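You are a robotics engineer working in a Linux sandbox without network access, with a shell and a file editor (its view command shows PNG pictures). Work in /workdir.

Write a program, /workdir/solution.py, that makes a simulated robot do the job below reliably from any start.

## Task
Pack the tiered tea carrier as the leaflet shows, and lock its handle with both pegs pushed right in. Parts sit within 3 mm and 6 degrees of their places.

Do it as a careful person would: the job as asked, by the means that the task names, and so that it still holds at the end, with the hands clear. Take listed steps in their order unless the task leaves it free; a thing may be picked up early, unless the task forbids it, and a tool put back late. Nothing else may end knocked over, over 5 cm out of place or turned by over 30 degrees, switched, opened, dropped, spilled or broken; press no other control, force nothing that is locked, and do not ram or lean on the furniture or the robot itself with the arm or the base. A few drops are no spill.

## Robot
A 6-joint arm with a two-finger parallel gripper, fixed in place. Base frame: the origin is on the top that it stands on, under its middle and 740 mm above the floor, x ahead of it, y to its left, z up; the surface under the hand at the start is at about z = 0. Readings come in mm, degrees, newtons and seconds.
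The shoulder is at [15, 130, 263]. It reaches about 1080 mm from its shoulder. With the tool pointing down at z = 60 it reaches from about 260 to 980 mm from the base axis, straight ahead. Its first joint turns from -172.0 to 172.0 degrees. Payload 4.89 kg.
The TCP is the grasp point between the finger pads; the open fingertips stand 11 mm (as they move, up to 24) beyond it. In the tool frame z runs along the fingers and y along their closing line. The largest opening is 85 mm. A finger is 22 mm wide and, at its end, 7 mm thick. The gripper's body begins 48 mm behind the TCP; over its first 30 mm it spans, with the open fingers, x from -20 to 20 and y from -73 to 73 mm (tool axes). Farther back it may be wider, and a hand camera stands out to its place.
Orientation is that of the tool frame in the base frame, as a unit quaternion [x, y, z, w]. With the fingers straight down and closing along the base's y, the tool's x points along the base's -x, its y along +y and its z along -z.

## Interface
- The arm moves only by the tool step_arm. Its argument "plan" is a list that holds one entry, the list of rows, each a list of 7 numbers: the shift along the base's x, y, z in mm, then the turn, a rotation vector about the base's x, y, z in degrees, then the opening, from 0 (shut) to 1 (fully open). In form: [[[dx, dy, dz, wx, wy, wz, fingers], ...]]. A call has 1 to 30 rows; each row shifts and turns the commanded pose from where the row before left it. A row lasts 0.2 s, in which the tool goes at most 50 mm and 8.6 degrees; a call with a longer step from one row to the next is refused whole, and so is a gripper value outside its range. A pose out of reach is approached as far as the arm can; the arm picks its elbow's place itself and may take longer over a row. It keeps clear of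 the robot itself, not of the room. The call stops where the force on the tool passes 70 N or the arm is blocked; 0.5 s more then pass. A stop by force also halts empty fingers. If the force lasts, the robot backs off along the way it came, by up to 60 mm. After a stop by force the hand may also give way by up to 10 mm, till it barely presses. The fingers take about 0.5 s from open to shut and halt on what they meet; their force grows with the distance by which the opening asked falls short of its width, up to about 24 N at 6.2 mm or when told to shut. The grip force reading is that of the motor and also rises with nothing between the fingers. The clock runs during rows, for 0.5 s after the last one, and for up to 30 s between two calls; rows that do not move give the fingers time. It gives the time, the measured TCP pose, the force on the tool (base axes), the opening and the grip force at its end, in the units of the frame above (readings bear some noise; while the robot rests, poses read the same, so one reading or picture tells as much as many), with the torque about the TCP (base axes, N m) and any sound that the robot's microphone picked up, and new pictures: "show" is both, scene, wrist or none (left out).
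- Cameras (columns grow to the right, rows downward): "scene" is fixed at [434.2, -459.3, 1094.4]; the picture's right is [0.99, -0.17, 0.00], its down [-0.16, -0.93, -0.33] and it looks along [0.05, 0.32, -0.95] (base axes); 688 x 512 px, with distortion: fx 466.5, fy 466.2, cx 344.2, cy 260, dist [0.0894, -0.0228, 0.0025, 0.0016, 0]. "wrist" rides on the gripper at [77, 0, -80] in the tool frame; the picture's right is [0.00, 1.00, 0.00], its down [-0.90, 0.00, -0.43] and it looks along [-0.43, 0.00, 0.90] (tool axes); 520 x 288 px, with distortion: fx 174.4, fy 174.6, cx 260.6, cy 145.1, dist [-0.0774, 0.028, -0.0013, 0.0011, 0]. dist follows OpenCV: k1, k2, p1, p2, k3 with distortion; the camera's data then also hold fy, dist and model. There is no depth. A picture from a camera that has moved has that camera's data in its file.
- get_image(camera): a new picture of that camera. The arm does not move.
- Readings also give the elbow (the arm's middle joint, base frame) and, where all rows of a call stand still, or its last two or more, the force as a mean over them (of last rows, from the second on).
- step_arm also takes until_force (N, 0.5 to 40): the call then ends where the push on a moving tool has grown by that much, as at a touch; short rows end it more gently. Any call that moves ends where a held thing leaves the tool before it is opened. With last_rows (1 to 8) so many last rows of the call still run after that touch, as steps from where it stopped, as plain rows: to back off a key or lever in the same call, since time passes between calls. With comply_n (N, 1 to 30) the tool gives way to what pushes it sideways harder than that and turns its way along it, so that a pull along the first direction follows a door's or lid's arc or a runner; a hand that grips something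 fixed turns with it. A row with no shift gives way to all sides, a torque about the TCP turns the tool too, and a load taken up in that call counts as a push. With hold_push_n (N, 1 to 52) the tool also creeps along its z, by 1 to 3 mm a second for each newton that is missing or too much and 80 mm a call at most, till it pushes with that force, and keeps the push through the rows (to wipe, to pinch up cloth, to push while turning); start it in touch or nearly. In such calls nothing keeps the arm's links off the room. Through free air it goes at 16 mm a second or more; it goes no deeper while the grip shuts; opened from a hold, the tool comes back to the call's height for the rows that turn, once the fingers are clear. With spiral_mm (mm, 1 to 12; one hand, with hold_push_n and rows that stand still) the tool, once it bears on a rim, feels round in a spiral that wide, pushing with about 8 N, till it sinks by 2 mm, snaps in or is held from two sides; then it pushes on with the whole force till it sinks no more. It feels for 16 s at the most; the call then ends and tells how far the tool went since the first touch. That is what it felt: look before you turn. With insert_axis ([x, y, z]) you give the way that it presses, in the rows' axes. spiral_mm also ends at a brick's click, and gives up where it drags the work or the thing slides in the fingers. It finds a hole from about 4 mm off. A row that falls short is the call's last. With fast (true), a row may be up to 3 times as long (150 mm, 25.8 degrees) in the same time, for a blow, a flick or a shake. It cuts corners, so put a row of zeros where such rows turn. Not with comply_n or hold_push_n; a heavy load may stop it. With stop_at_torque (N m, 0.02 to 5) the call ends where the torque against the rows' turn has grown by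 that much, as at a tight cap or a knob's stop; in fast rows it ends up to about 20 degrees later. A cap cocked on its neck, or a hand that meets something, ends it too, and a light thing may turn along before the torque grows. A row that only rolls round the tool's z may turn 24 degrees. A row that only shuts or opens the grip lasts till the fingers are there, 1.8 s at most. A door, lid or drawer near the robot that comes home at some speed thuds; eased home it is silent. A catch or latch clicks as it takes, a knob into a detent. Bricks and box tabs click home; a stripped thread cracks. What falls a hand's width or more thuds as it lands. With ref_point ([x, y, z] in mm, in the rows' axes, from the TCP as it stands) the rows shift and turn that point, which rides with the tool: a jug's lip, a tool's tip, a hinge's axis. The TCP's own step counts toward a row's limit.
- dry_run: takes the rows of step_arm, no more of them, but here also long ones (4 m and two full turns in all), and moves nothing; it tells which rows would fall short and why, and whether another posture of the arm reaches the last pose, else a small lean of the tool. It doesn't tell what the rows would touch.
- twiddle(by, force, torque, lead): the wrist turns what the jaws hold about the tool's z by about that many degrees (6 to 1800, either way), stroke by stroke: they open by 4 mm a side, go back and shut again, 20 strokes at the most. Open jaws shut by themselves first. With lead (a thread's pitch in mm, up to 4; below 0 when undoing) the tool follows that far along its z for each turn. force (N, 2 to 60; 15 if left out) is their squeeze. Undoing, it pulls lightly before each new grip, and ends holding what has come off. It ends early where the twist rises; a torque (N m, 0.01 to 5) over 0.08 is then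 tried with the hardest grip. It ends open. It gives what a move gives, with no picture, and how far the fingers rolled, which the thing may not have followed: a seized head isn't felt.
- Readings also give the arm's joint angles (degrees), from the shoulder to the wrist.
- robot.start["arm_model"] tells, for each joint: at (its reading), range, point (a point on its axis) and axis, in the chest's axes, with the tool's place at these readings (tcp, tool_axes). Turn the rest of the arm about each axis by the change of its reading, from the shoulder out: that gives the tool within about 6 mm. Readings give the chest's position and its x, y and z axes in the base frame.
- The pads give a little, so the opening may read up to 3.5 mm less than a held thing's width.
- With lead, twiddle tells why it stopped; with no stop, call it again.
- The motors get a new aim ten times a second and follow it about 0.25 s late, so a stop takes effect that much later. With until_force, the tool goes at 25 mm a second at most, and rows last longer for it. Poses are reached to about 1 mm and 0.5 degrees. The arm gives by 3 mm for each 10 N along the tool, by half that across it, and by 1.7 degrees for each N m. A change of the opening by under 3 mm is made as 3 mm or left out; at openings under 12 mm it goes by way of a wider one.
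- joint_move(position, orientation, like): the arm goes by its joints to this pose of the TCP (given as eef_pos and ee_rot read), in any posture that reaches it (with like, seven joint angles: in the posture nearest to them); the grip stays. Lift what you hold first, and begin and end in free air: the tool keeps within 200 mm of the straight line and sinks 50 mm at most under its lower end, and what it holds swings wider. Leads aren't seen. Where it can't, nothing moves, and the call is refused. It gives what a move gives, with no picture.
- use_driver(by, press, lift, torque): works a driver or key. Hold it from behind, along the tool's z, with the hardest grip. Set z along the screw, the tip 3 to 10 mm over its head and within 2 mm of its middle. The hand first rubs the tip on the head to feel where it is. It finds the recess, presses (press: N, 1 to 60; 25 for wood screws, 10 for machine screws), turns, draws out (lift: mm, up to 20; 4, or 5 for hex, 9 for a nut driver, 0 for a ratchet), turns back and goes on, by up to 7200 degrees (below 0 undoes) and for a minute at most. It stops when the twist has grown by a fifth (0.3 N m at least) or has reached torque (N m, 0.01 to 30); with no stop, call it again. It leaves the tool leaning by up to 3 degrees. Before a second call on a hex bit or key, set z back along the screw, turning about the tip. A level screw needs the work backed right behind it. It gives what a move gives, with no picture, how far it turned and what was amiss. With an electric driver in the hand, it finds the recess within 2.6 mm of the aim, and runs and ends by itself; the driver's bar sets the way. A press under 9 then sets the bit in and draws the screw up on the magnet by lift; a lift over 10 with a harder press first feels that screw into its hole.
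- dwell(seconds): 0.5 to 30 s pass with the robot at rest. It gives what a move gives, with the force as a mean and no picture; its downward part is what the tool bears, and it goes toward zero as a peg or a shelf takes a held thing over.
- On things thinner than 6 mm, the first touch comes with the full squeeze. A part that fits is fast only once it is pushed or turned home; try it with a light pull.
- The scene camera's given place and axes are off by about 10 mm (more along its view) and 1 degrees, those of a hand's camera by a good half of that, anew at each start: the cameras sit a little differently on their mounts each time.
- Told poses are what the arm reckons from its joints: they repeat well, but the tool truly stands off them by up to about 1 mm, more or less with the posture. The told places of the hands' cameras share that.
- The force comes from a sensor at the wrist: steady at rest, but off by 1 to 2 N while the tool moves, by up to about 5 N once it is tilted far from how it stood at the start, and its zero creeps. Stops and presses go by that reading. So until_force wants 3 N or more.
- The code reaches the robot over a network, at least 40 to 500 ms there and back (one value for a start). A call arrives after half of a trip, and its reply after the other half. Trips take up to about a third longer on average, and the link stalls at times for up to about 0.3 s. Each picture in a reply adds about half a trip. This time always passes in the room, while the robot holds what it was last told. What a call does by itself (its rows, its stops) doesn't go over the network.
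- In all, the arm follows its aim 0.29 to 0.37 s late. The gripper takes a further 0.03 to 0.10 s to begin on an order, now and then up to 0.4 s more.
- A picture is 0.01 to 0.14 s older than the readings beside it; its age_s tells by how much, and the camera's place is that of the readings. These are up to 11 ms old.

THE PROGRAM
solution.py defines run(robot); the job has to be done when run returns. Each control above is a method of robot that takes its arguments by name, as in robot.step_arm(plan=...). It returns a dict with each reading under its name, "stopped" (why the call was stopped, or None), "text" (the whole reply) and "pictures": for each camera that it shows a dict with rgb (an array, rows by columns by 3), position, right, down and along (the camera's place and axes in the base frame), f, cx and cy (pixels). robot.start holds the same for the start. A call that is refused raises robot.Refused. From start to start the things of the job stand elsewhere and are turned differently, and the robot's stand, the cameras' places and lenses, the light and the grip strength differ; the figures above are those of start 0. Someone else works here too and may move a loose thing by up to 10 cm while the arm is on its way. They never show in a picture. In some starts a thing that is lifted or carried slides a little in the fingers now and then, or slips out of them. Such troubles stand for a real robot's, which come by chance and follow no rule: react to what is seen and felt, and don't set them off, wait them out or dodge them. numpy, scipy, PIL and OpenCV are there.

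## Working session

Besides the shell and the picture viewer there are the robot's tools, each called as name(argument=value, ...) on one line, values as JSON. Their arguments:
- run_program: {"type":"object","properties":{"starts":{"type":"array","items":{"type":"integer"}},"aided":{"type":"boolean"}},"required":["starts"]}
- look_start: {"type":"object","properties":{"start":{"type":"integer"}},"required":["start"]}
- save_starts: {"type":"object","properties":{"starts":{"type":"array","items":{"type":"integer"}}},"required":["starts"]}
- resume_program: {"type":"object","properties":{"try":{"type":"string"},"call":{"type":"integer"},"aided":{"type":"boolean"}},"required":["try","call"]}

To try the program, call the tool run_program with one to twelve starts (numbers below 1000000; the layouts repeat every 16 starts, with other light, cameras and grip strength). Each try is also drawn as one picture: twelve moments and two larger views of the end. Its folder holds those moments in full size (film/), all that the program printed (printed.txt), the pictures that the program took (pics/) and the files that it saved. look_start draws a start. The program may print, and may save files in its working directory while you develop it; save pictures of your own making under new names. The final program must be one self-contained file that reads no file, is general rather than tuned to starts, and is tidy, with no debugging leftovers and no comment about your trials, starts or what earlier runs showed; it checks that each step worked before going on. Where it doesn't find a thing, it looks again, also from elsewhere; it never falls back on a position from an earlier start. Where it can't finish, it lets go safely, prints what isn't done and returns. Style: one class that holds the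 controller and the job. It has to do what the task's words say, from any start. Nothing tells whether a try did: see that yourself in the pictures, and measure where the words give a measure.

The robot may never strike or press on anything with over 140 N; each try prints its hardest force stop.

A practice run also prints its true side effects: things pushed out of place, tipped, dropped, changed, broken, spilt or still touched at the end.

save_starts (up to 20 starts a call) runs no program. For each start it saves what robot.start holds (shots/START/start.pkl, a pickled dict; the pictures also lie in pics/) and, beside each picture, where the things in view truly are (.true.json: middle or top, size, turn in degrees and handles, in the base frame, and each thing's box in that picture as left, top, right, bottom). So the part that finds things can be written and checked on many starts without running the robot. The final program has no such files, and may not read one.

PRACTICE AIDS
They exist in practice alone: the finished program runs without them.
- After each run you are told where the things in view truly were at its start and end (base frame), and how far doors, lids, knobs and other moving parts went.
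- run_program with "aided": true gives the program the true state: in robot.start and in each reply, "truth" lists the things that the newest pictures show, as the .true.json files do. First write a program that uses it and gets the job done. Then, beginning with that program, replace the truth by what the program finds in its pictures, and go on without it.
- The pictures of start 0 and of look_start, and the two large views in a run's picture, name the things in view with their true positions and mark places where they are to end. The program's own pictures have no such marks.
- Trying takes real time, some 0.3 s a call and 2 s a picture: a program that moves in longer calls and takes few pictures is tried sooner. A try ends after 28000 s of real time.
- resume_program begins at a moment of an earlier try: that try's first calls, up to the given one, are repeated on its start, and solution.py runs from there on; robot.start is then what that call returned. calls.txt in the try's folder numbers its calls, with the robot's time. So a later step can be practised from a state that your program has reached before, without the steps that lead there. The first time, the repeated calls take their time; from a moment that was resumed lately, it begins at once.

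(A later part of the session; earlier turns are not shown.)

run_program(starts=[0,1,2,3,5,6,7,9,11,12,13,15], aided=true)

```text
start 0: the program ran to its end; ended at 584 s after 212 calls; force stops 0; side effects: none; picture: runs/012_start0/film.png
truly, at the start (base frame, mm): carrier frame middle [523.0, -25.0, 84.0], turned 46.0 degrees; caddy tier middle [413.0, 185.0, 26.0], turned -90.0 degrees; green tea caddy middle [337.0, -29.0, 17.0], turned -76.0 degrees; yellow tea caddy middle [260.0, 300.0, 17.0], turned 5.0 degrees; cup tier middle [218.0, 104.0, 26.0], turned -40.0 degrees; tasting cup middle [729.0, -485.0, 17.0], turned 174.0 degrees; tasting cup middle [691.0, -370.0, 17.0], turned -95.0 degrees; tasting cup middle [798.0, -224.0, 17.0], turned 94.0 degrees; carrier lid middle [719.0, -125.0, 16.0], turned 136.0 degrees; carrier handle middle [317.0, -134.0, 26.0], turned 133.0 degrees; locking peg middle [458.0, -195.0, 10.0], turned 52.0 degrees; locking peg middle [533.0, -196.0, 10.0], turned -171.0 degrees
truly, at the end (base frame, mm): carrier frame middle [523.0, -25.0, 84.0], turned 46.0 degrees; caddy tier middle [523.0, -24.0, 39.0], turned -134.0 degrees; cup tier middle [523.0, -24.0, 85.0], turned -134.0 degrees; carrier lid middle [523.0, -25.0, 121.0], turned 46.0 degrees; carrier handle middle [523.0, -25.0, 165.0], turned -134.0 degrees; locking peg middle [461.0, -88.0, 161.0], turned -134.0 degrees; locking peg middle [585.0, 39.0, 161.0], turned 46.0 degrees; tea carrier leaflet middle [850.0, 45.0, 133.0], turned -49.0 degrees

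start 1: the program ran to its end; ended at 626 s after 230 calls; force stops 0; side effects: none; picture: runs/012_start1/film.png
truly, at the start (base frame, mm): carrier frame middle [527.0, 391.0, 84.0], turned 30.0 degrees; caddy tier middle [240.0, 387.0, 26.0], turned 86.0 degrees; green tea caddy middle [-42.0, 260.0, 17.0], turned 19.0 degrees; yellow tea caddy middle [30.0, 341.0, 17.0], turned -3.0 degrees; cup tier middle [157.0, 185.0, 26.0], turned -25.0 degrees; tasting cup middle [773.0, 337.0, 17.0], turned -111.0 degrees; tasting cup middle [925.0, 361.0, 17.0], turned -128.0 degrees; tasting cup middle [825.0, 417.0, 17.0], turned 147.0 degrees; carrier lid middle [689.0, 97.0, 16.0], turned -67.0 degrees; carrier handle middle [420.0, 154.0, 26.0], turned -149.0 degrees; locking peg middle [704.0, 324.0, 10.0], turned -111.0 degrees; locking peg middle [710.0, 247.0, 10.0], turned -103.0 degrees
truly, at the end (base frame, mm): carrier frame middle [527.0, 392.0, 84.0], turned 30.0 degrees; caddy tier middle [528.0, 392.0, 39.0], turned 30.0 degrees; carrier lid middle [528.0, 391.0, 121.0], turned -150.0 degrees; carrier handle middle [527.0, 392.0, 165.0], turned -150.0 degrees; locking peg middle [604.0, 436.0, 161.0], turned 30.0 degrees; tea carrier leaflet middle [716.0, 623.0, 133.0], turned 4.0 degrees

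start 2: the program ran to its end; ended at 616 s after 213 calls; force stops 0; side effects: none; picture: runs/012_start2/film.png
truly, at the start (base frame, mm): carrier frame middle [526.0, -50.0, 84.0], turned 37.0 degrees; caddy tier middle [454.0, 126.0, 26.0], turned -149.0 degrees; green tea caddy middle [168.0, 248.0, 17.0], turned 143.0 degrees; yellow tea caddy middle [416.0, 263.0, 17.0], turned -148.0 degrees; cup tier middle [234.0, -16.0, 26.0], turned -41.0 degrees; tasting cup middle [624.0, -353.0, 17.0], turned 40.0 degrees; tasting cup middle [749.0, -434.0, 17.0], turned 125.0 degrees; tasting cup middle [804.0, -327.0, 17.0], turned 40.0 degrees; carrier lid middle [755.0, -155.0, 16.0], turned -118.0 degrees; carrier handle middle [460.0, -197.0, 26.0], turned -50.0 degrees; locking peg middle [583.0, -157.0, 10.0], turned 28.0 degrees; locking peg middle [644.0, -276.0, 10.0], turned -114.0 degrees; tea carrier leaflet middle [909.0, -5.0, 133.0], turned -45.0 degrees
truly, at the end (base frame, mm): carrier frame middle [526.0, -50.0, 84.0], turned 37.0 degrees; caddy tier middle [526.0, -50.0, 39.0], turned 37.0 degrees; cup tier middle [526.0, -50.0, 85.0], turned 37.0 degrees; carrier lid middle [527.0, -50.0, 121.0], turned -143.0 degrees; carrier handle middle [526.0, -50.0, 165.0], turned -142.0 degrees; locking peg middle [456.0, -104.0, 161.0], turned -143.0 degrees; locking peg middle [597.0, 4.0, 161.0], turned 37.0 degrees; tea carrier leaflet middle [909.0, -5.0, 133.0], turned -45.0 degrees

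start 3: the program ran to its end; ended at 325 s after 111 calls; force stops 0; side effects: none; picture: runs/012_start3/film.png
truly, at the start (base frame, mm): carrier frame middle [483.0, 305.0, 84.0], turned 133.0 degrees; caddy tier middle [251.0, 415.0, 26.0], turned -170.0 degrees; green tea caddy middle [-31.0, 213.0, 17.0], turned -30.0 degrees; yellow tea caddy middle [6.0, 314.0, 17.0], turned -121.0 degrees; cup tier middle [237.0, 195.0, 26.0], turned -30.0 degrees; tasting cup middle [677.0, 466.0, 17.0], turned 163.0 degrees; tasting cup middle [893.0, 194.0, 17.0], turned -128.0 degrees; tasting cup middle [686.0, 56.0, 17.0], turned 2.0 degrees; carrier lid middle [902.0, 412.0, 16.0], turned 141.0 degrees; carrier handle middle [524.0, 101.0, 26.0], turned -5.0 degrees; locking peg middle [719.0, 378.0, 10.0], turned -27.0 degrees; locking peg middle [813.0, 231.0, 10.0], turned 99.0 degrees
truly, at the end (base frame, mm): carrier frame middle [483.0, 305.0, 84.0], turned 133.0 degrees; caddy tier middle [251.0, 415.0, 26.0], turned -170.0 degrees; green tea caddy middle [-31.0, 213.0, 17.0], turned -30.0 degrees; yellow tea caddy middle [6.0, 314.0, 17.0], turned -121.0 degrees; cup tier middle [237.0, 195.0, 26.0], turned -30.0 degrees; tasting cup middle [677.0, 466.0, 17.0], turned 163.0 degrees; tasting cup middle [893.0, 194.0, 17.0], turned -128.0 degrees; tasting cup middle [686.0, 56.0, 17.0], turned 2.0 degrees; carrier lid middle [902.0, 412.0, 16.0], turned 141.0 degrees; carrier handle middle [524.0, 101.0, 26.0], turned -5.0 degrees; locking peg middle [719.0, 378.0, 10.0], turned -27.0 degrees; locking peg middle [813.0, 231.0, 10.0], turned 99.0 degrees
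<run_path>.Trouble: the caddy tier doesn't stay where it is seen

start 5: the program ran to its end; ended at 437 s after 162 calls; force stops 0; side effects: none; picture: runs/012_start5/film.png
truly, at the start (base frame, mm): carrier frame middle [587.0, -134.0, 84.0], turned 56.0 degrees; caddy tier middle [526.0, 83.0, 26.0], turned -37.0 degrees; green tea caddy middle [398.0, 180.0, 17.0], turned 97.0 degrees; yellow tea caddy middle [317.0, 111.0, 17.0], turned -75.0 degrees; cup tier middle [318.0, -71.0, 26.0], turned -45.0 degrees; tasting cup middle [794.0, -316.0, 17.0], turned -103.0 degrees; tasting cup middle [826.0, -513.0, 17.0], turned -115.0 degrees; tasting cup middle [941.0, -426.0, 17.0], turned -158.0 degrees; carrier lid middle [623.0, -417.0, 16.0], turned 148.0 degrees; carrier handle middle [353.0, -367.0, 26.0], turned 145.0 degrees; locking peg middle [516.0, -289.0, 10.0], turned 34.0 degrees; locking peg middle [672.0, -300.0, 10.0], turned 138.0 degrees
truly, at the end (base frame, mm): carrier frame middle [587.0, -134.0, 84.0], turned 56.0 degrees; caddy tier middle [587.0, -135.0, 39.0], turned -123.0 degrees; green tea caddy middle [569.0, -163.0, 38.0], turned 38.0 degrees; yellow tea caddy middle [606.0, -107.0, 38.0], turned -178.0 degrees; cup tier middle [318.0, -71.0, 26.0], turned -45.0 degrees; tasting cup middle [794.0, -316.0, 17.0], turned -103.0 degrees; tasting cup middle [826.0, -513.0, 17.0], turned -115.0 degrees; tasting cup middle [941.0, -426.0, 17.0], turned -158.0 degrees; carrier lid middle [623.0, -417.0, 16.0], turned 148.0 degrees; carrier handle middle [353.0, -367.0, 26.0], turned 145.0 degrees; locking peg middle [516.0, -289.0, 10.0], turned 34.0 degrees; locking peg middle [672.0, -300.0, 10.0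], turned 138.0 degrees
<run_path>.Trouble: the cup tier doesn't stay where it is seen

start 6: the program ran to its end; ended at 319 s after 111 calls; force stops 0; side effects: none; picture: runs/012_start6/film.png
truly, at the start (base frame, mm): carrier frame middle [473.0, 367.0, 84.0], turned 83.0 degrees; caddy tier middle [244.0, 446.0, 26.0], turned -174.0 degrees; green tea caddy middle [124.0, 200.0, 17.0], turned 142.0 degrees; yellow tea caddy middle [67.0, 375.0, 17.0], turned -99.0 degrees; cup tier middle [279.0, 215.0, 26.0], turned -14.0 degrees; tasting cup middle [894.0, 280.0, 17.0], turned 61.0 degrees; tasting cup middle [949.0, 419.0, 17.0], turned 121.0 degrees; tasting cup middle [704.0, 191.0, 17.0], turned -18.0 degrees; carrier lid middle [736.0, 362.0, 16.0], turned -156.0 degrees; carrier handle middle [568.0, 154.0, 26.0], turned 137.0 degrees; locking peg middle [596.0, 395.0, 10.0], turned -76.0 degrees; locking peg middle [786.0, 241.0, 10.0], turned -86.0 degrees
truly, at the end (base frame, mm): carrier frame middle [473.0, 367.0, 84.0], turned 83.0 degrees; caddy tier middle [244.0, 446.0, 26.0], turned -174.0 degrees; green tea caddy middle [124.0, 200.0, 17.0], turned 142.0 degrees; yellow tea caddy middle [67.0, 375.0, 17.0], turned -99.0 degrees; cup tier middle [279.0, 215.0, 26.0], turned -14.0 degrees; tasting cup middle [894.0, 280.0, 17.0], turned 61.0 degrees; tasting cup middle [949.0, 419.0, 17.0], turned 121.0 degrees; tasting cup middle [704.0, 191.0, 17.0], turned -18.0 degrees; carrier lid middle [736.0, 362.0, 16.0], turned -156.0 degrees; carrier handle middle [568.0, 154.0, 26.0], turned 137.0 degrees; locking peg middle [596.0, 395.0, 10.0], turned -76.0 degrees; locking peg middle [786.0, 241.0, 10.0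], turned -86.0 degrees
<run_path>.Trouble: the caddy tier doesn't stay where it is seen

start 7: the program ran to its end; ended at 22 s after 14 calls; force stops 0; side effects: none; picture: runs/012_start7/film.png
truly, at the start (base frame, mm): carrier frame middle [454.0, -368.0, 84.0], turned -161.0 degrees; caddy tier middle [466.0, -166.0, 26.0], turned -82.0 degrees; green tea caddy middle [2.0, -381.0, 17.0], turned 154.0 degrees; yellow tea caddy middle [326.0, -173.0, 17.0], turned 177.0 degrees; cup tier middle [212.0, -228.0, 26.0], turned -87.0 degrees; tasting cup middle [296.0, -954.0, 17.0], turned 171.0 degrees; tasting cup middle [105.0, -877.0, 17.0], turned -33.0 degrees; tasting cup middle [12.0, -676.0, 17.0], turned 92.0 degrees; carrier lid middle [318.0, -625.0, 16.0], turned -7.0 degrees; carrier handle middle [118.0, -459.0, 26.0], turned -111.0 degrees; locking peg middle [244.0, -510.0, 10.0], turned 120.0 degrees; locking peg middle [285.0, -738.0, 10.0], turned 83.0 degrees
truly, at the end (base frame, mm): carrier frame middle [454.0, -368.0, 84.0], turned -161.0 degrees; caddy tier middle [466.0, -166.0, 26.0], turned -82.0 degrees; green tea caddy middle [2.0, -381.0, 17.0], turned 154.0 degrees; yellow tea caddy middle [326.0, -173.0, 17.0], turned 177.0 degrees; cup tier middle [212.0, -228.0, 26.0], turned -87.0 degrees; tasting cup middle [296.0, -954.0, 17.0], turned 171.0 degrees; tasting cup middle [105.0, -877.0, 17.0], turned -33.0 degrees; tasting cup middle [12.0, -676.0, 17.0], turned 92.0 degrees; carrier lid middle [318.0, -625.0, 16.0], turned -7.0 degrees; carrier handle middle [118.0, -459.0, 26.0], turned -111.0 degrees; locking peg middle [244.0, -510.0, 10.0], turned 120.0 degrees; locking peg middle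 [285.0, -738.0, 10.0], turned 83.0 degrees
<run_path>.Trouble: there is no clear way

start 9: the program ran to its end; ended at 628 s after 223 calls; force stops 0; side effects: none; picture: runs/012_start9/film.png
truly, at the start (base frame, mm): carrier frame middle [701.0, -173.0, 84.0], turned -54.0 degrees; caddy tier middle [566.0, 44.0, 26.0], turned -12.0 degrees; green tea caddy middle [289.0, 133.0, 17.0], turned -165.0 degrees; yellow tea caddy middle [422.0, 186.0, 17.0], turned 63.0 degrees; cup tier middle [249.0, -52.0, 26.0], turned -27.0 degrees; tasting cup middle [500.0, -305.0, 17.0], turned 56.0 degrees; tasting cup middle [913.0, -482.0, 17.0], turned 102.0 degrees; tasting cup middle [548.0, -468.0, 17.0], turned 17.0 degrees; carrier lid middle [828.0, -355.0, 16.0], turned -124.0 degrees; carrier handle middle [376.0, -377.0, 26.0], turned 151.0 degrees; locking peg middle [550.0, -189.0, 10.0], turned -132.0 degrees; locking peg middle [653.0, -470.0, 10.0], turned 22.0 degrees
truly, at the end (base frame, mm): carrier frame middle [691.0, -117.0, 84.0], turned -54.0 degrees; caddy tier middle [691.0, -117.0, 39.0], turned -54.0 degrees; cup tier middle [691.0, -117.0, 85.0], turned 125.0 degrees; carrier lid middle [691.0, -116.0, 121.0], turned -55.0 degrees; carrier handle middle [692.0, -117.0, 165.0], turned 126.0 degrees; locking peg middle [743.0, -188.0, 161.0], turned -54.0 degrees; locking peg middle [639.0, -45.0, 161.0], turned 126.0 degrees; tea carrier leaflet middle [950.0, -112.0, 133.0], turned -43.0 degrees

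start 11: the program ran to its end; ended at 693 s after 216 calls; force stops 0; side effects: tc peg0 is still touched; picture: runs/012_start11/film.png
truly, at the start (base frame, mm): carrier frame middle [378.0, 370.0, 84.0], turned 98.0 degrees; caddy tier middle [150.0, 360.0, 26.0], turned 2.0 degrees; green tea caddy middle [-45.0, 277.0, 17.0], turned 85.0 degrees; yellow tea caddy middle [301.0, 548.0, 17.0], turned 138.0 degrees; cup tier middle [124.0, 194.0, 26.0], turned 17.0 degrees; tasting cup middle [557.0, -19.0, 17.0], turned -173.0 degrees; tasting cup middle [871.0, 255.0, 17.0], turned 61.0 degrees; tasting cup middle [508.0, 235.0, 17.0], turned 177.0 degrees; carrier lid middle [808.0, 412.0, 16.0], turned -103.0 degrees; carrier handle middle [366.0, 101.0, 26.0], turned 126.0 degrees; locking peg middle [574.0, 265.0, 10.0], turned 178.0 degrees; locking peg middle [646.0, 353.0, 10.0], turned -30.0 degrees
truly, at the end (base frame, mm): carrier frame middle [377.0, 374.0, 84.0], turned 98.0 degrees; caddy tier middle [377.0, 375.0, 39.0], turned 98.0 degrees; cup tier middle [377.0, 375.0, 85.0], turned -82.0 degrees; carrier lid middle [376.0, 375.0, 121.0], turned -82.0 degrees; carrier handle middle [377.0, 374.0, 165.0], turned 98.0 degrees; locking peg middle [394.0, 256.0, 164.0], turned -82.0 degrees; locking peg middle [646.0, 353.0, 10.0], turned -30.0 degrees
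<run_path>.Trouble: the peg doesn't go into its hole

start 12: the program ran to its end; ended at 736 s after 263 calls; force stops 0; side effects: none; picture: runs/012_start12/film.png
truly, at the start (base frame, mm): carrier frame middle [428.0, -41.0, 84.0], turned -26.0 degrees; caddy tier middle [473.0, 290.0, 26.0], turned -118.0 degrees; yellow tea caddy middle [262.0, 321.0, 17.0], turned 43.0 degrees; cup tier middle [256.0, 94.0, 26.0], turned -32.0 degrees; tasting cup middle [636.0, -320.0, 17.0], turned 27.0 degrees; tasting cup middle [791.0, -181.0, 17.0], turned -87.0 degrees; tasting cup middle [802.0, -339.0, 17.0], turned -3.0 degrees; carrier lid middle [647.0, -101.0, 16.0], turned 49.0 degrees; carrier handle middle [298.0, -189.0, 26.0], turned -14.0 degrees; locking peg middle [422.0, -270.0, 10.0], turned 56.0 degrees; locking peg middle [698.0, -238.0, 10.0], turned 156.0 degrees
truly, at the end (base frame, mm): carrier frame middle [428.0, -41.0, 84.0], turned -26.0 degrees; caddy tier middle [428.0, -41.0, 39.0], turned 153.0 degrees; cup tier middle [428.0, -41.0, 85.0], turned -27.0 degrees; carrier lid middle [428.0, -41.0, 121.0], turned -27.0 degrees; carrier handle middle [428.0, -41.0, 165.0], turned -26.0 degrees; locking peg middle [507.0, -81.0, 161.0], turned -26.0 degrees; locking peg middle [349.0, -1.0, 161.0], turned 154.0 degrees

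start 13: the program ran to its end; ended at 712 s after 244 calls; force stops 0; side effects: tc peg1 is still touched; picture: runs/012_start13/film.png
truly, at the start (base frame, mm): carrier frame middle [467.0, -342.0, 84.0], turned -95.0 degrees; caddy tier middle [655.0, -527.0, 26.0], turned -60.0 degrees; green tea caddy middle [821.0, -413.0, 17.0], turned 68.0 degrees; yellow tea caddy middle [939.0, -293.0, 17.0], turned 61.0 degrees; cup tier middle [743.0, -192.0, 26.0], turned -171.0 degrees; tasting cup middle [350.0, -196.0, 17.0], turned 61.0 degrees; tasting cup middle [131.0, -292.0, 17.0], turned 116.0 degrees; tasting cup middle [249.0, -384.0, 17.0], turned -86.0 degrees; carrier lid middle [293.0, -59.0, 16.0], turned 179.0 degrees; carrier handle middle [509.0, -132.0, 26.0], turned 24.0 degrees; locking peg middle [359.0, -333.0, 10.0], turned 106.0 degrees; locking peg middle [269.0, -325.0, 10.0], turned 77.0 degrees; tea carrier leaflet middle [257.0, -561.0, 133.0], turned 180.0 degrees
truly, at the end (base frame, mm): carrier frame middle [467.0, -348.0, 84.0], turned -95.0 degrees; caddy tier middle [466.0, -348.0, 39.0], turned -95.0 degrees; cup tier middle [466.0, -348.0, 85.0], turned 85.0 degrees; carrier lid middle [467.0, -348.0, 122.0], turned -95.0 degrees; carrier handle middle [467.0, -347.0, 165.0], turned -95.0 degrees; locking peg middle [459.0, -436.0, 161.0], turned -95.0 degrees; locking peg middle [476.0, -229.0, 165.0], turned 86.0 degrees; tea carrier leaflet middle [257.0, -561.0, 133.0], turned 180.0 degrees
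<run_path>.Trouble: the peg doesn't go into its hole

start 15: the program ran to its end; ended at 691 s after 253 calls; force stops 0; side effects: tc peg0 is still touched; picture: runs/012_start15/film.png
truly, at the start (base frame, mm): carrier frame middle [434.0, 298.0, 84.0], turned -34.0 degrees; caddy tier middle [197.0, 303.0, 26.0], turned -3.0 degrees; green tea caddy middle [0.0, 160.0, 17.0], turned -102.0 degrees; yellow tea caddy middle [163.0, 418.0, 17.0], turned 12.0 degrees; cup tier middle [202.0, 102.0, 26.0], turned -10.0 degrees; tasting cup middle [600.0, 36.0, 17.0], turned 164.0 degrees; tasting cup middle [949.0, 106.0, 17.0], turned 38.0 degrees; tasting cup middle [538.0, 443.0, 17.0], turned 176.0 degrees; carrier lid middle [737.0, 256.0, 16.0], turned -162.0 degrees; carrier handle middle [428.0, 46.0, 26.0], turned 2.0 degrees; locking peg middle [590.0, 198.0, 10.0], turned -137.0 degrees; locking peg middle [844.0, 102.0, 10.0], turned 151.0 degrees
truly, at the end (base frame, mm): carrier frame middle [429.0, 302.0, 84.0], turned -34.0 degrees; caddy tier middle [429.0, 302.0, 39.0], turned 146.0 degrees; cup tier middle [430.0, 302.0, 85.0], turned 146.0 degrees; carrier lid middle [430.0, 302.0, 121.0], turned 146.0 degrees; carrier handle middle [430.0, 302.0, 165.0], turned -34.0 degrees; locking peg middle [528.0, 236.0, 164.0], turned -34.0 degrees; locking peg middle [844.0, 102.0, 10.0], turned 151.0 degrees; tea carrier leaflet middle [616.0, 593.0, 133.0], turned -3.0 degrees
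<run_path>.Trouble: the peg doesn't go into its hole
```

```bash
cd /workdir; grep -E "TROUBLE|stop:|dry:|hunted|Error|real|SET DOWN|False" runs/012*/log.txt | grep -v -E "stock|carrier \(" | cut -c10-190
```

```text
start0/log.txt:[212] real 1026 cpu 102
start1/log.txt:[65]   stop: stopped in row 27: the held thing left the tool; the commanded pose is [('heard', 'thud')] (0.5 0.0 -0.2) 0.0
start1/log.txt:[65] TROUBLE the yellow caddy slipped out of the fingers
start1/log.txt:[70] hunted yellow caddy (240.0 382.2 -0.0)
start1/log.txt:[124]  track cup False (-84.3 26.9 0.0) 0.19
start1/log.txt:[230] real 1047 cpu 100
start11/log.txt:[184] TROUBLE the peg doesn't go into its hole
start11/log.txt:[192] TROUBLE the peg doesn't go into its hole
start11/log.txt:[200] TROUBLE the peg doesn't go into its hole
start11/log.txt:[208] TROUBLE the peg doesn't go into its hole
start11/log.txt:[216] TROUBLE the peg doesn't go into its hole
start11/log.txt:[216] real 1123 cpu 105
start12/log.txt:[99] TROUBLE the cup tier doesn't go down into its place
start12/log.txt:[238] TROUBLE the peg doesn't go into its hole
start12/log.txt:[246] TROUBLE the peg doesn't go into its hole
start12/log.txt:[263] real 1205 cpu 133
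start13/log.txt:[11]   dry: would fall short: row 12, 13 (row 12: the arm would meet the robot's body; short by 9.0 mm and 2.0 degrees; no clear posture reaches the last pose from h
start13/log.txt:[141]  track lid False (-66.2 -18.3 -178.7) 0.15
start13/log.txt:[143]  track lid False (13.3 0.1 0.2) 0.8
start13/log.txt:[212] TROUBLE the peg doesn't go into its hole
start13/log.txt:[220] TROUBLE the peg doesn't go into its hole
start13/log.txt:[228] TROUBLE the peg doesn't go into its hole
start13/log.txt:[236] TROUBLE the peg doesn't go into its hole
start13/log.txt:[244] TROUBLE the peg doesn't go into its hole
start13/log.txt:[244] real 1191 cpu 117
start15/log.txt:[161] TROUBLE the fingers didn't close on the handle
start15/log.txt:[166]  track handle False False False
start15/log.txt:[194] hunted handle (458.0 -43.6 -0.0)
start15/log.txt:[221] TROUBLE the peg doesn't go into its hole
start15/log.txt:[229] TROUBLE the peg doesn't go into its hole
start15/log.txt:[237] TROUBLE the peg doesn't go into its hole
start15/log.txt:[245] TROUBLE the peg doesn't go into its hole
start15/log.txt:[253] TROUBLE the peg doesn't go into its hole
start15/log.txt:[253] real 1079 cpu 122
start2/log.txt:[191]  track peg False (1.0 -1.8 -17.5) 0.7
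start2/log.txt:[213] real 1038 cpu 99
start3/log.txt:[23]  track caddy tier False False False
start3/log.txt:[25] hunted caddy tier (250.5 414.9 -0.0)
start3/log.txt:[27]  track caddy tier False False False
start3/log.txt:[29] hunted caddy tier (250.5 414.8 -0.0)
start3/log.txt:[31]  track caddy tier False False False
start3/log.txt:[33] hunted caddy tier (250.4 414.8 -0.0)
start3/log.txt:[35]  track caddy tier False False False
start3/log.txt:[35] TROUBLE the caddy tier doesn't stay where it is seen
start3/log.txt:[40] hunted caddy tier (250.3 414.7 -0.0)
start3/log.txt:[42]  track caddy tier False False False
start3/log.txt:[44] hunted caddy tier (250.3 414.8 -0.0)
start3/log.txt:[46]  track caddy tier False False False
start3/log.txt:[48] hunted caddy tier (250.6 414.7 -0.0)
start3/log.txt:[50]  track caddy tier False False False
start3/log.txt:[52] hunted caddy tier (250.5 414.6 -0.0)
start3/log.txt:[54]  track caddy tier False False False
start3/log.txt:[54] TROUBLE the caddy tier doesn't stay where it is seen
start3/log.txt:[59] hunted caddy tier (250.1 414.7 -0.0)
start3/log.txt:[61]  track caddy tier False False False
start3/log.txt:[63] hunted caddy tier (250.3 414.7 -0.0)
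start3/log.txt:[65]  track caddy tier False False False
start3/log.txt:[67] hunted caddy tier (250.5 414.8 -0.0)
start3/log.txt:[69]  track caddy tier False False False
start3/log.txt:[71] hunted caddy tier (250.5 414.9 -0.0)
start3/log.txt:[73]  track caddy tier False False False
start3/log.txt:[73] TROUBLE the caddy tier doesn't stay where it is seen
start3/log.txt:[78] hunted caddy tier (250.2 414.9 -0.0)
start3/log.txt:[80]  track caddy tier False False False
start3/log.txt:[82] hunted caddy tier (250.1 414.5 -0.0)
start3/log.txt:[84]  track caddy tier False False False
start3/log.txt:[86] hunted caddy tier (250.2 414.9 -0.0)
start3/log.txt:[88]  track caddy tier False False False
start3/log.txt:[90] hunted caddy tier (250.4 415.0 -0.0)
start3/log.txt:[92]  track caddy tier False False False
start3/log.txt:[92] TROUBLE the caddy tier doesn't stay where it is seen
start3/log.txt:[97] hunted caddy tier (250.2 414.9 -0.0)
start3/log.txt:[99]  track caddy tier False False False
start3/log.txt:[101] hunted caddy tier (250.3 414.9 -0.0)
start3/log.txt:[103]  track caddy tier False False False
start3/log.txt:[105] hunted caddy tier (250.4 414.5 -0.0)
start3/log.txt:[107]  track caddy tier False False False
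start3/log.txt:[109] hunted caddy tier (250.4 414.8 -0.0)
start3/log.txt:[111]  track caddy tier False False False
start3/log.txt:[111] TROUBLE the caddy tier doesn't stay where it is seen
start3/log.txt:[111] real 665 cpu 119
start5/log.txt:[74]  track cup tier False False False
start5/log.txt:[76] hunted cup tier (317.8 -70.6 -0.0)
start5/log.txt:[78]  track cup tier False False False
start5/log.txt:[80] hunted cup tier (317.8 -70.5 -0.0)
start5/log.txt:[82]  track cup tier False False False
start5/log.txt:[84] hunted cup tier (317.8 -70.3 -0.0)
start5/log.txt:[86]  track cup tier False False False
start5/log.txt:[86] TROUBLE the cup tier doesn't stay where it is seen
start5/log.txt:[91] hunted cup tier (317.7 -70.5 -0.0)
start5/log.txt:[93]  track cup tier False False False
start5/log.txt:[95] hunted cup tier (317.7 -70.6 -0.0)
start5/log.txt:[97]  track cup tier False False False
start5/log.txt:[99] hunted cup tier (317.7 -70.4 -0.0)
start5/log.txt:[101]  track cup tier False False False
start5/log.txt:[103] hunted cup tier (317.8 -70.6 -0.0)
start5/log.txt:[105]  track cup tier False False False
start5/log.txt:[105] TROUBLE the cup tier doesn't stay where it is seen
start5/log.txt:[110] hunted cup tier (317.8 -70.5 -0.0)
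start5/log.txt:[112]  track cup tier False False False
start5/log.txt:[114] hunted cup tier (317.7 -70.1 -0.0)
start5/log.txt:[116]  track cup tier False False False
start5/log.txt:[118] hunted cup tier (317.7 -70.5 -0.0)
start5/log.txt:[120]  track cup tier False False False
start5/log.txt:[122] hunted cup tier (317.8 -70.7 -0.0)
start5/log.txt:[124]  track cup tier False False False
start5/log.txt:[124] TROUBLE the cup tier doesn't stay where it is seen
start5/log.txt:[129] hunted cup tier (317.9 -70.4 -0.0)
start5/log.txt:[131]  track cup tier False False False
start5/log.txt:[133] hunted cup tier (318.0 -70.2 -0.0)
start5/log.txt:[135]  track cup tier False False False
start5/log.txt:[137] hunted cup tier (317.7 -70.5 -0.0)
start5/log.txt:[139]  track cup tier False False False
start5/log.txt:[141] hunted cup tier (317.9 -70.5 -0.0)
start5/log.txt:[143]  track cup tier False False False
start5/log.txt:[143] TROUBLE the cup tier doesn't stay where it is seen
start5/log.txt:[148] hunted cup tier (317.7 -70.6 -0.0)
start5/log.txt:[150]  track cup tier False False False
start5/log.txt:[152] hunted cup tier (317.8 -70.6 -0.0)
start5/log.txt:[154]  track cup tier False False False
start5/log.txt:[156] hunted cup tier (317.7 -70.4 -0.0)
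start5/log.txt:[158]  track cup tier False False False
start5/log.txt:[160] hunted cup tier (317.7 -70.5 -0.0)
start5/log.txt:[162]  track cup tier False False False
start5/log.txt:[162] TROUBLE the cup tier doesn't stay where it is seen
start5/log.txt:[162] real 833 cpu 120
start6/log.txt:[23]  track caddy tier False False False
start6/log.txt:[25] hunted caddy tier (244.5 447.0 -0.0)
start6/log.txt:[27]  track caddy tier False False False
start6/log.txt:[29] hunted caddy tier (244.4 446.8 -0.0)
start6/log.txt:[31]  track caddy tier False False False
start6/log.txt:[33] hunted caddy tier (244.7 446.9 -0.0)
start6/log.txt:[35]  track caddy tier False False False
start6/log.txt:[35] TROUBLE the caddy tier doesn't stay where it is seen
start6/log.txt:[40] hunted caddy tier (244.3 447.1 -0.0)
start6/log.txt:[42]  track caddy tier False False False
start6/log.txt:[44] hunted caddy tier (244.5 446.9 -0.0)
start6/log.txt:[46]  track caddy tier False False False
start6/log.txt:[48] hunted caddy tier (244.4 447.0 -0.0)
start6/log.txt:[50]  track caddy tier False False False
start6/log.txt:[52] hunted caddy tier (244.6 446.7 -0.0)
start6/log.txt:[54]  track caddy tier False False False
start6/log.txt:[54] TROUBLE the caddy tier doesn't stay where it is seen
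start6/log.txt:[59] hunted caddy tier (244.5 446.8 -0.0)
start6/log.txt:[61]  track caddy tier False False False
start6/log.txt:[63] hunted caddy tier (244.4 447.0 -0.0)
start6/log.txt:[65]  track caddy tier False False False
start6/log.txt:[67] hunted caddy tier (244.4 446.9 -0.0)
start6/log.txt:[69]  track caddy tier False False False
start6/log.txt:[71] hunted caddy tier (244.4 446.9 -0.0)
start6/log.txt:[73]  track caddy tier False False False
start6/log.txt:[73] TROUBLE the caddy tier doesn't stay where it is seen
start6/log.txt:[78] hunted caddy tier (244.4 447.0 -0.0)
start6/log.txt:[80]  track caddy tier False False False
start6/log.txt:[82] hunted caddy tier (244.5 447.0 -0.0)
start6/log.txt:[84]  track caddy tier False False False
start6/log.txt:[86] hunted caddy tier (244.5 446.9 -0.0)
start6/log.txt:[88]  track caddy tier False False False
start6/log.txt:[90] hunted caddy tier (244.4 446.9 -0.0)
start6/log.txt:[92]  track caddy tier False False False
start6/log.txt:[92] TROUBLE the caddy tier doesn't stay where it is seen
start6/log.txt:[97] hunted caddy tier (244.4 447.0 -0.0)
start6/log.txt:[99]  track caddy tier False False False
start6/log.txt:[101] hunted caddy tier (244.7 446.8 -0.0)
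start6/log.txt:[103]  track caddy tier False False False
start6/log.txt:[105] hunted caddy tier (244.6 447.1 -0.0)
start6/log.txt:[107]  track caddy tier False False False
start6/log.txt:[109] hunted caddy tier (244.5 446.7 -0.0)
start6/log.txt:[111]  track caddy tier False False False
start6/log.txt:[111] TROUBLE the caddy tier doesn't stay where it is seen
start6/log.txt:[111] real 656 cpu 111
start7/log.txt:[1]   dry: would fall short: row 21, 22, 23 (row 21: the arm would meet the robot's body; short by 16.0 mm and 6.0 degrees; another posture of the arm reaches the las
start7/log.txt:[12]   dry: would fall short: row 6, 7, 8, 9, 10, 11, 12, 13 (row 6: the arm would meet the robot's body; short by 5.0 mm and 1.0 degrees; no clear posture reaches th
start7/log.txt:[13]   dry: would fall short: row 7, 8, 9, 10, 11 (row 7: the arm would meet the robot's body; short by 20.0 mm and 5.0 degrees; no clear posture reaches the last pos
start7/log.txt:[14]   dry: would fall short: row 9, 10 (row 9: the arm would meet the robot's body; short by 11.0 mm and 3.0 degrees; no clear posture reaches the last pose from her
start7/log.txt:[14] real 21 cpu 1
start9/log.txt:[31] TROUBLE the carrier has been moved
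start9/log.txt:[223] real 1057 cpu 98
```

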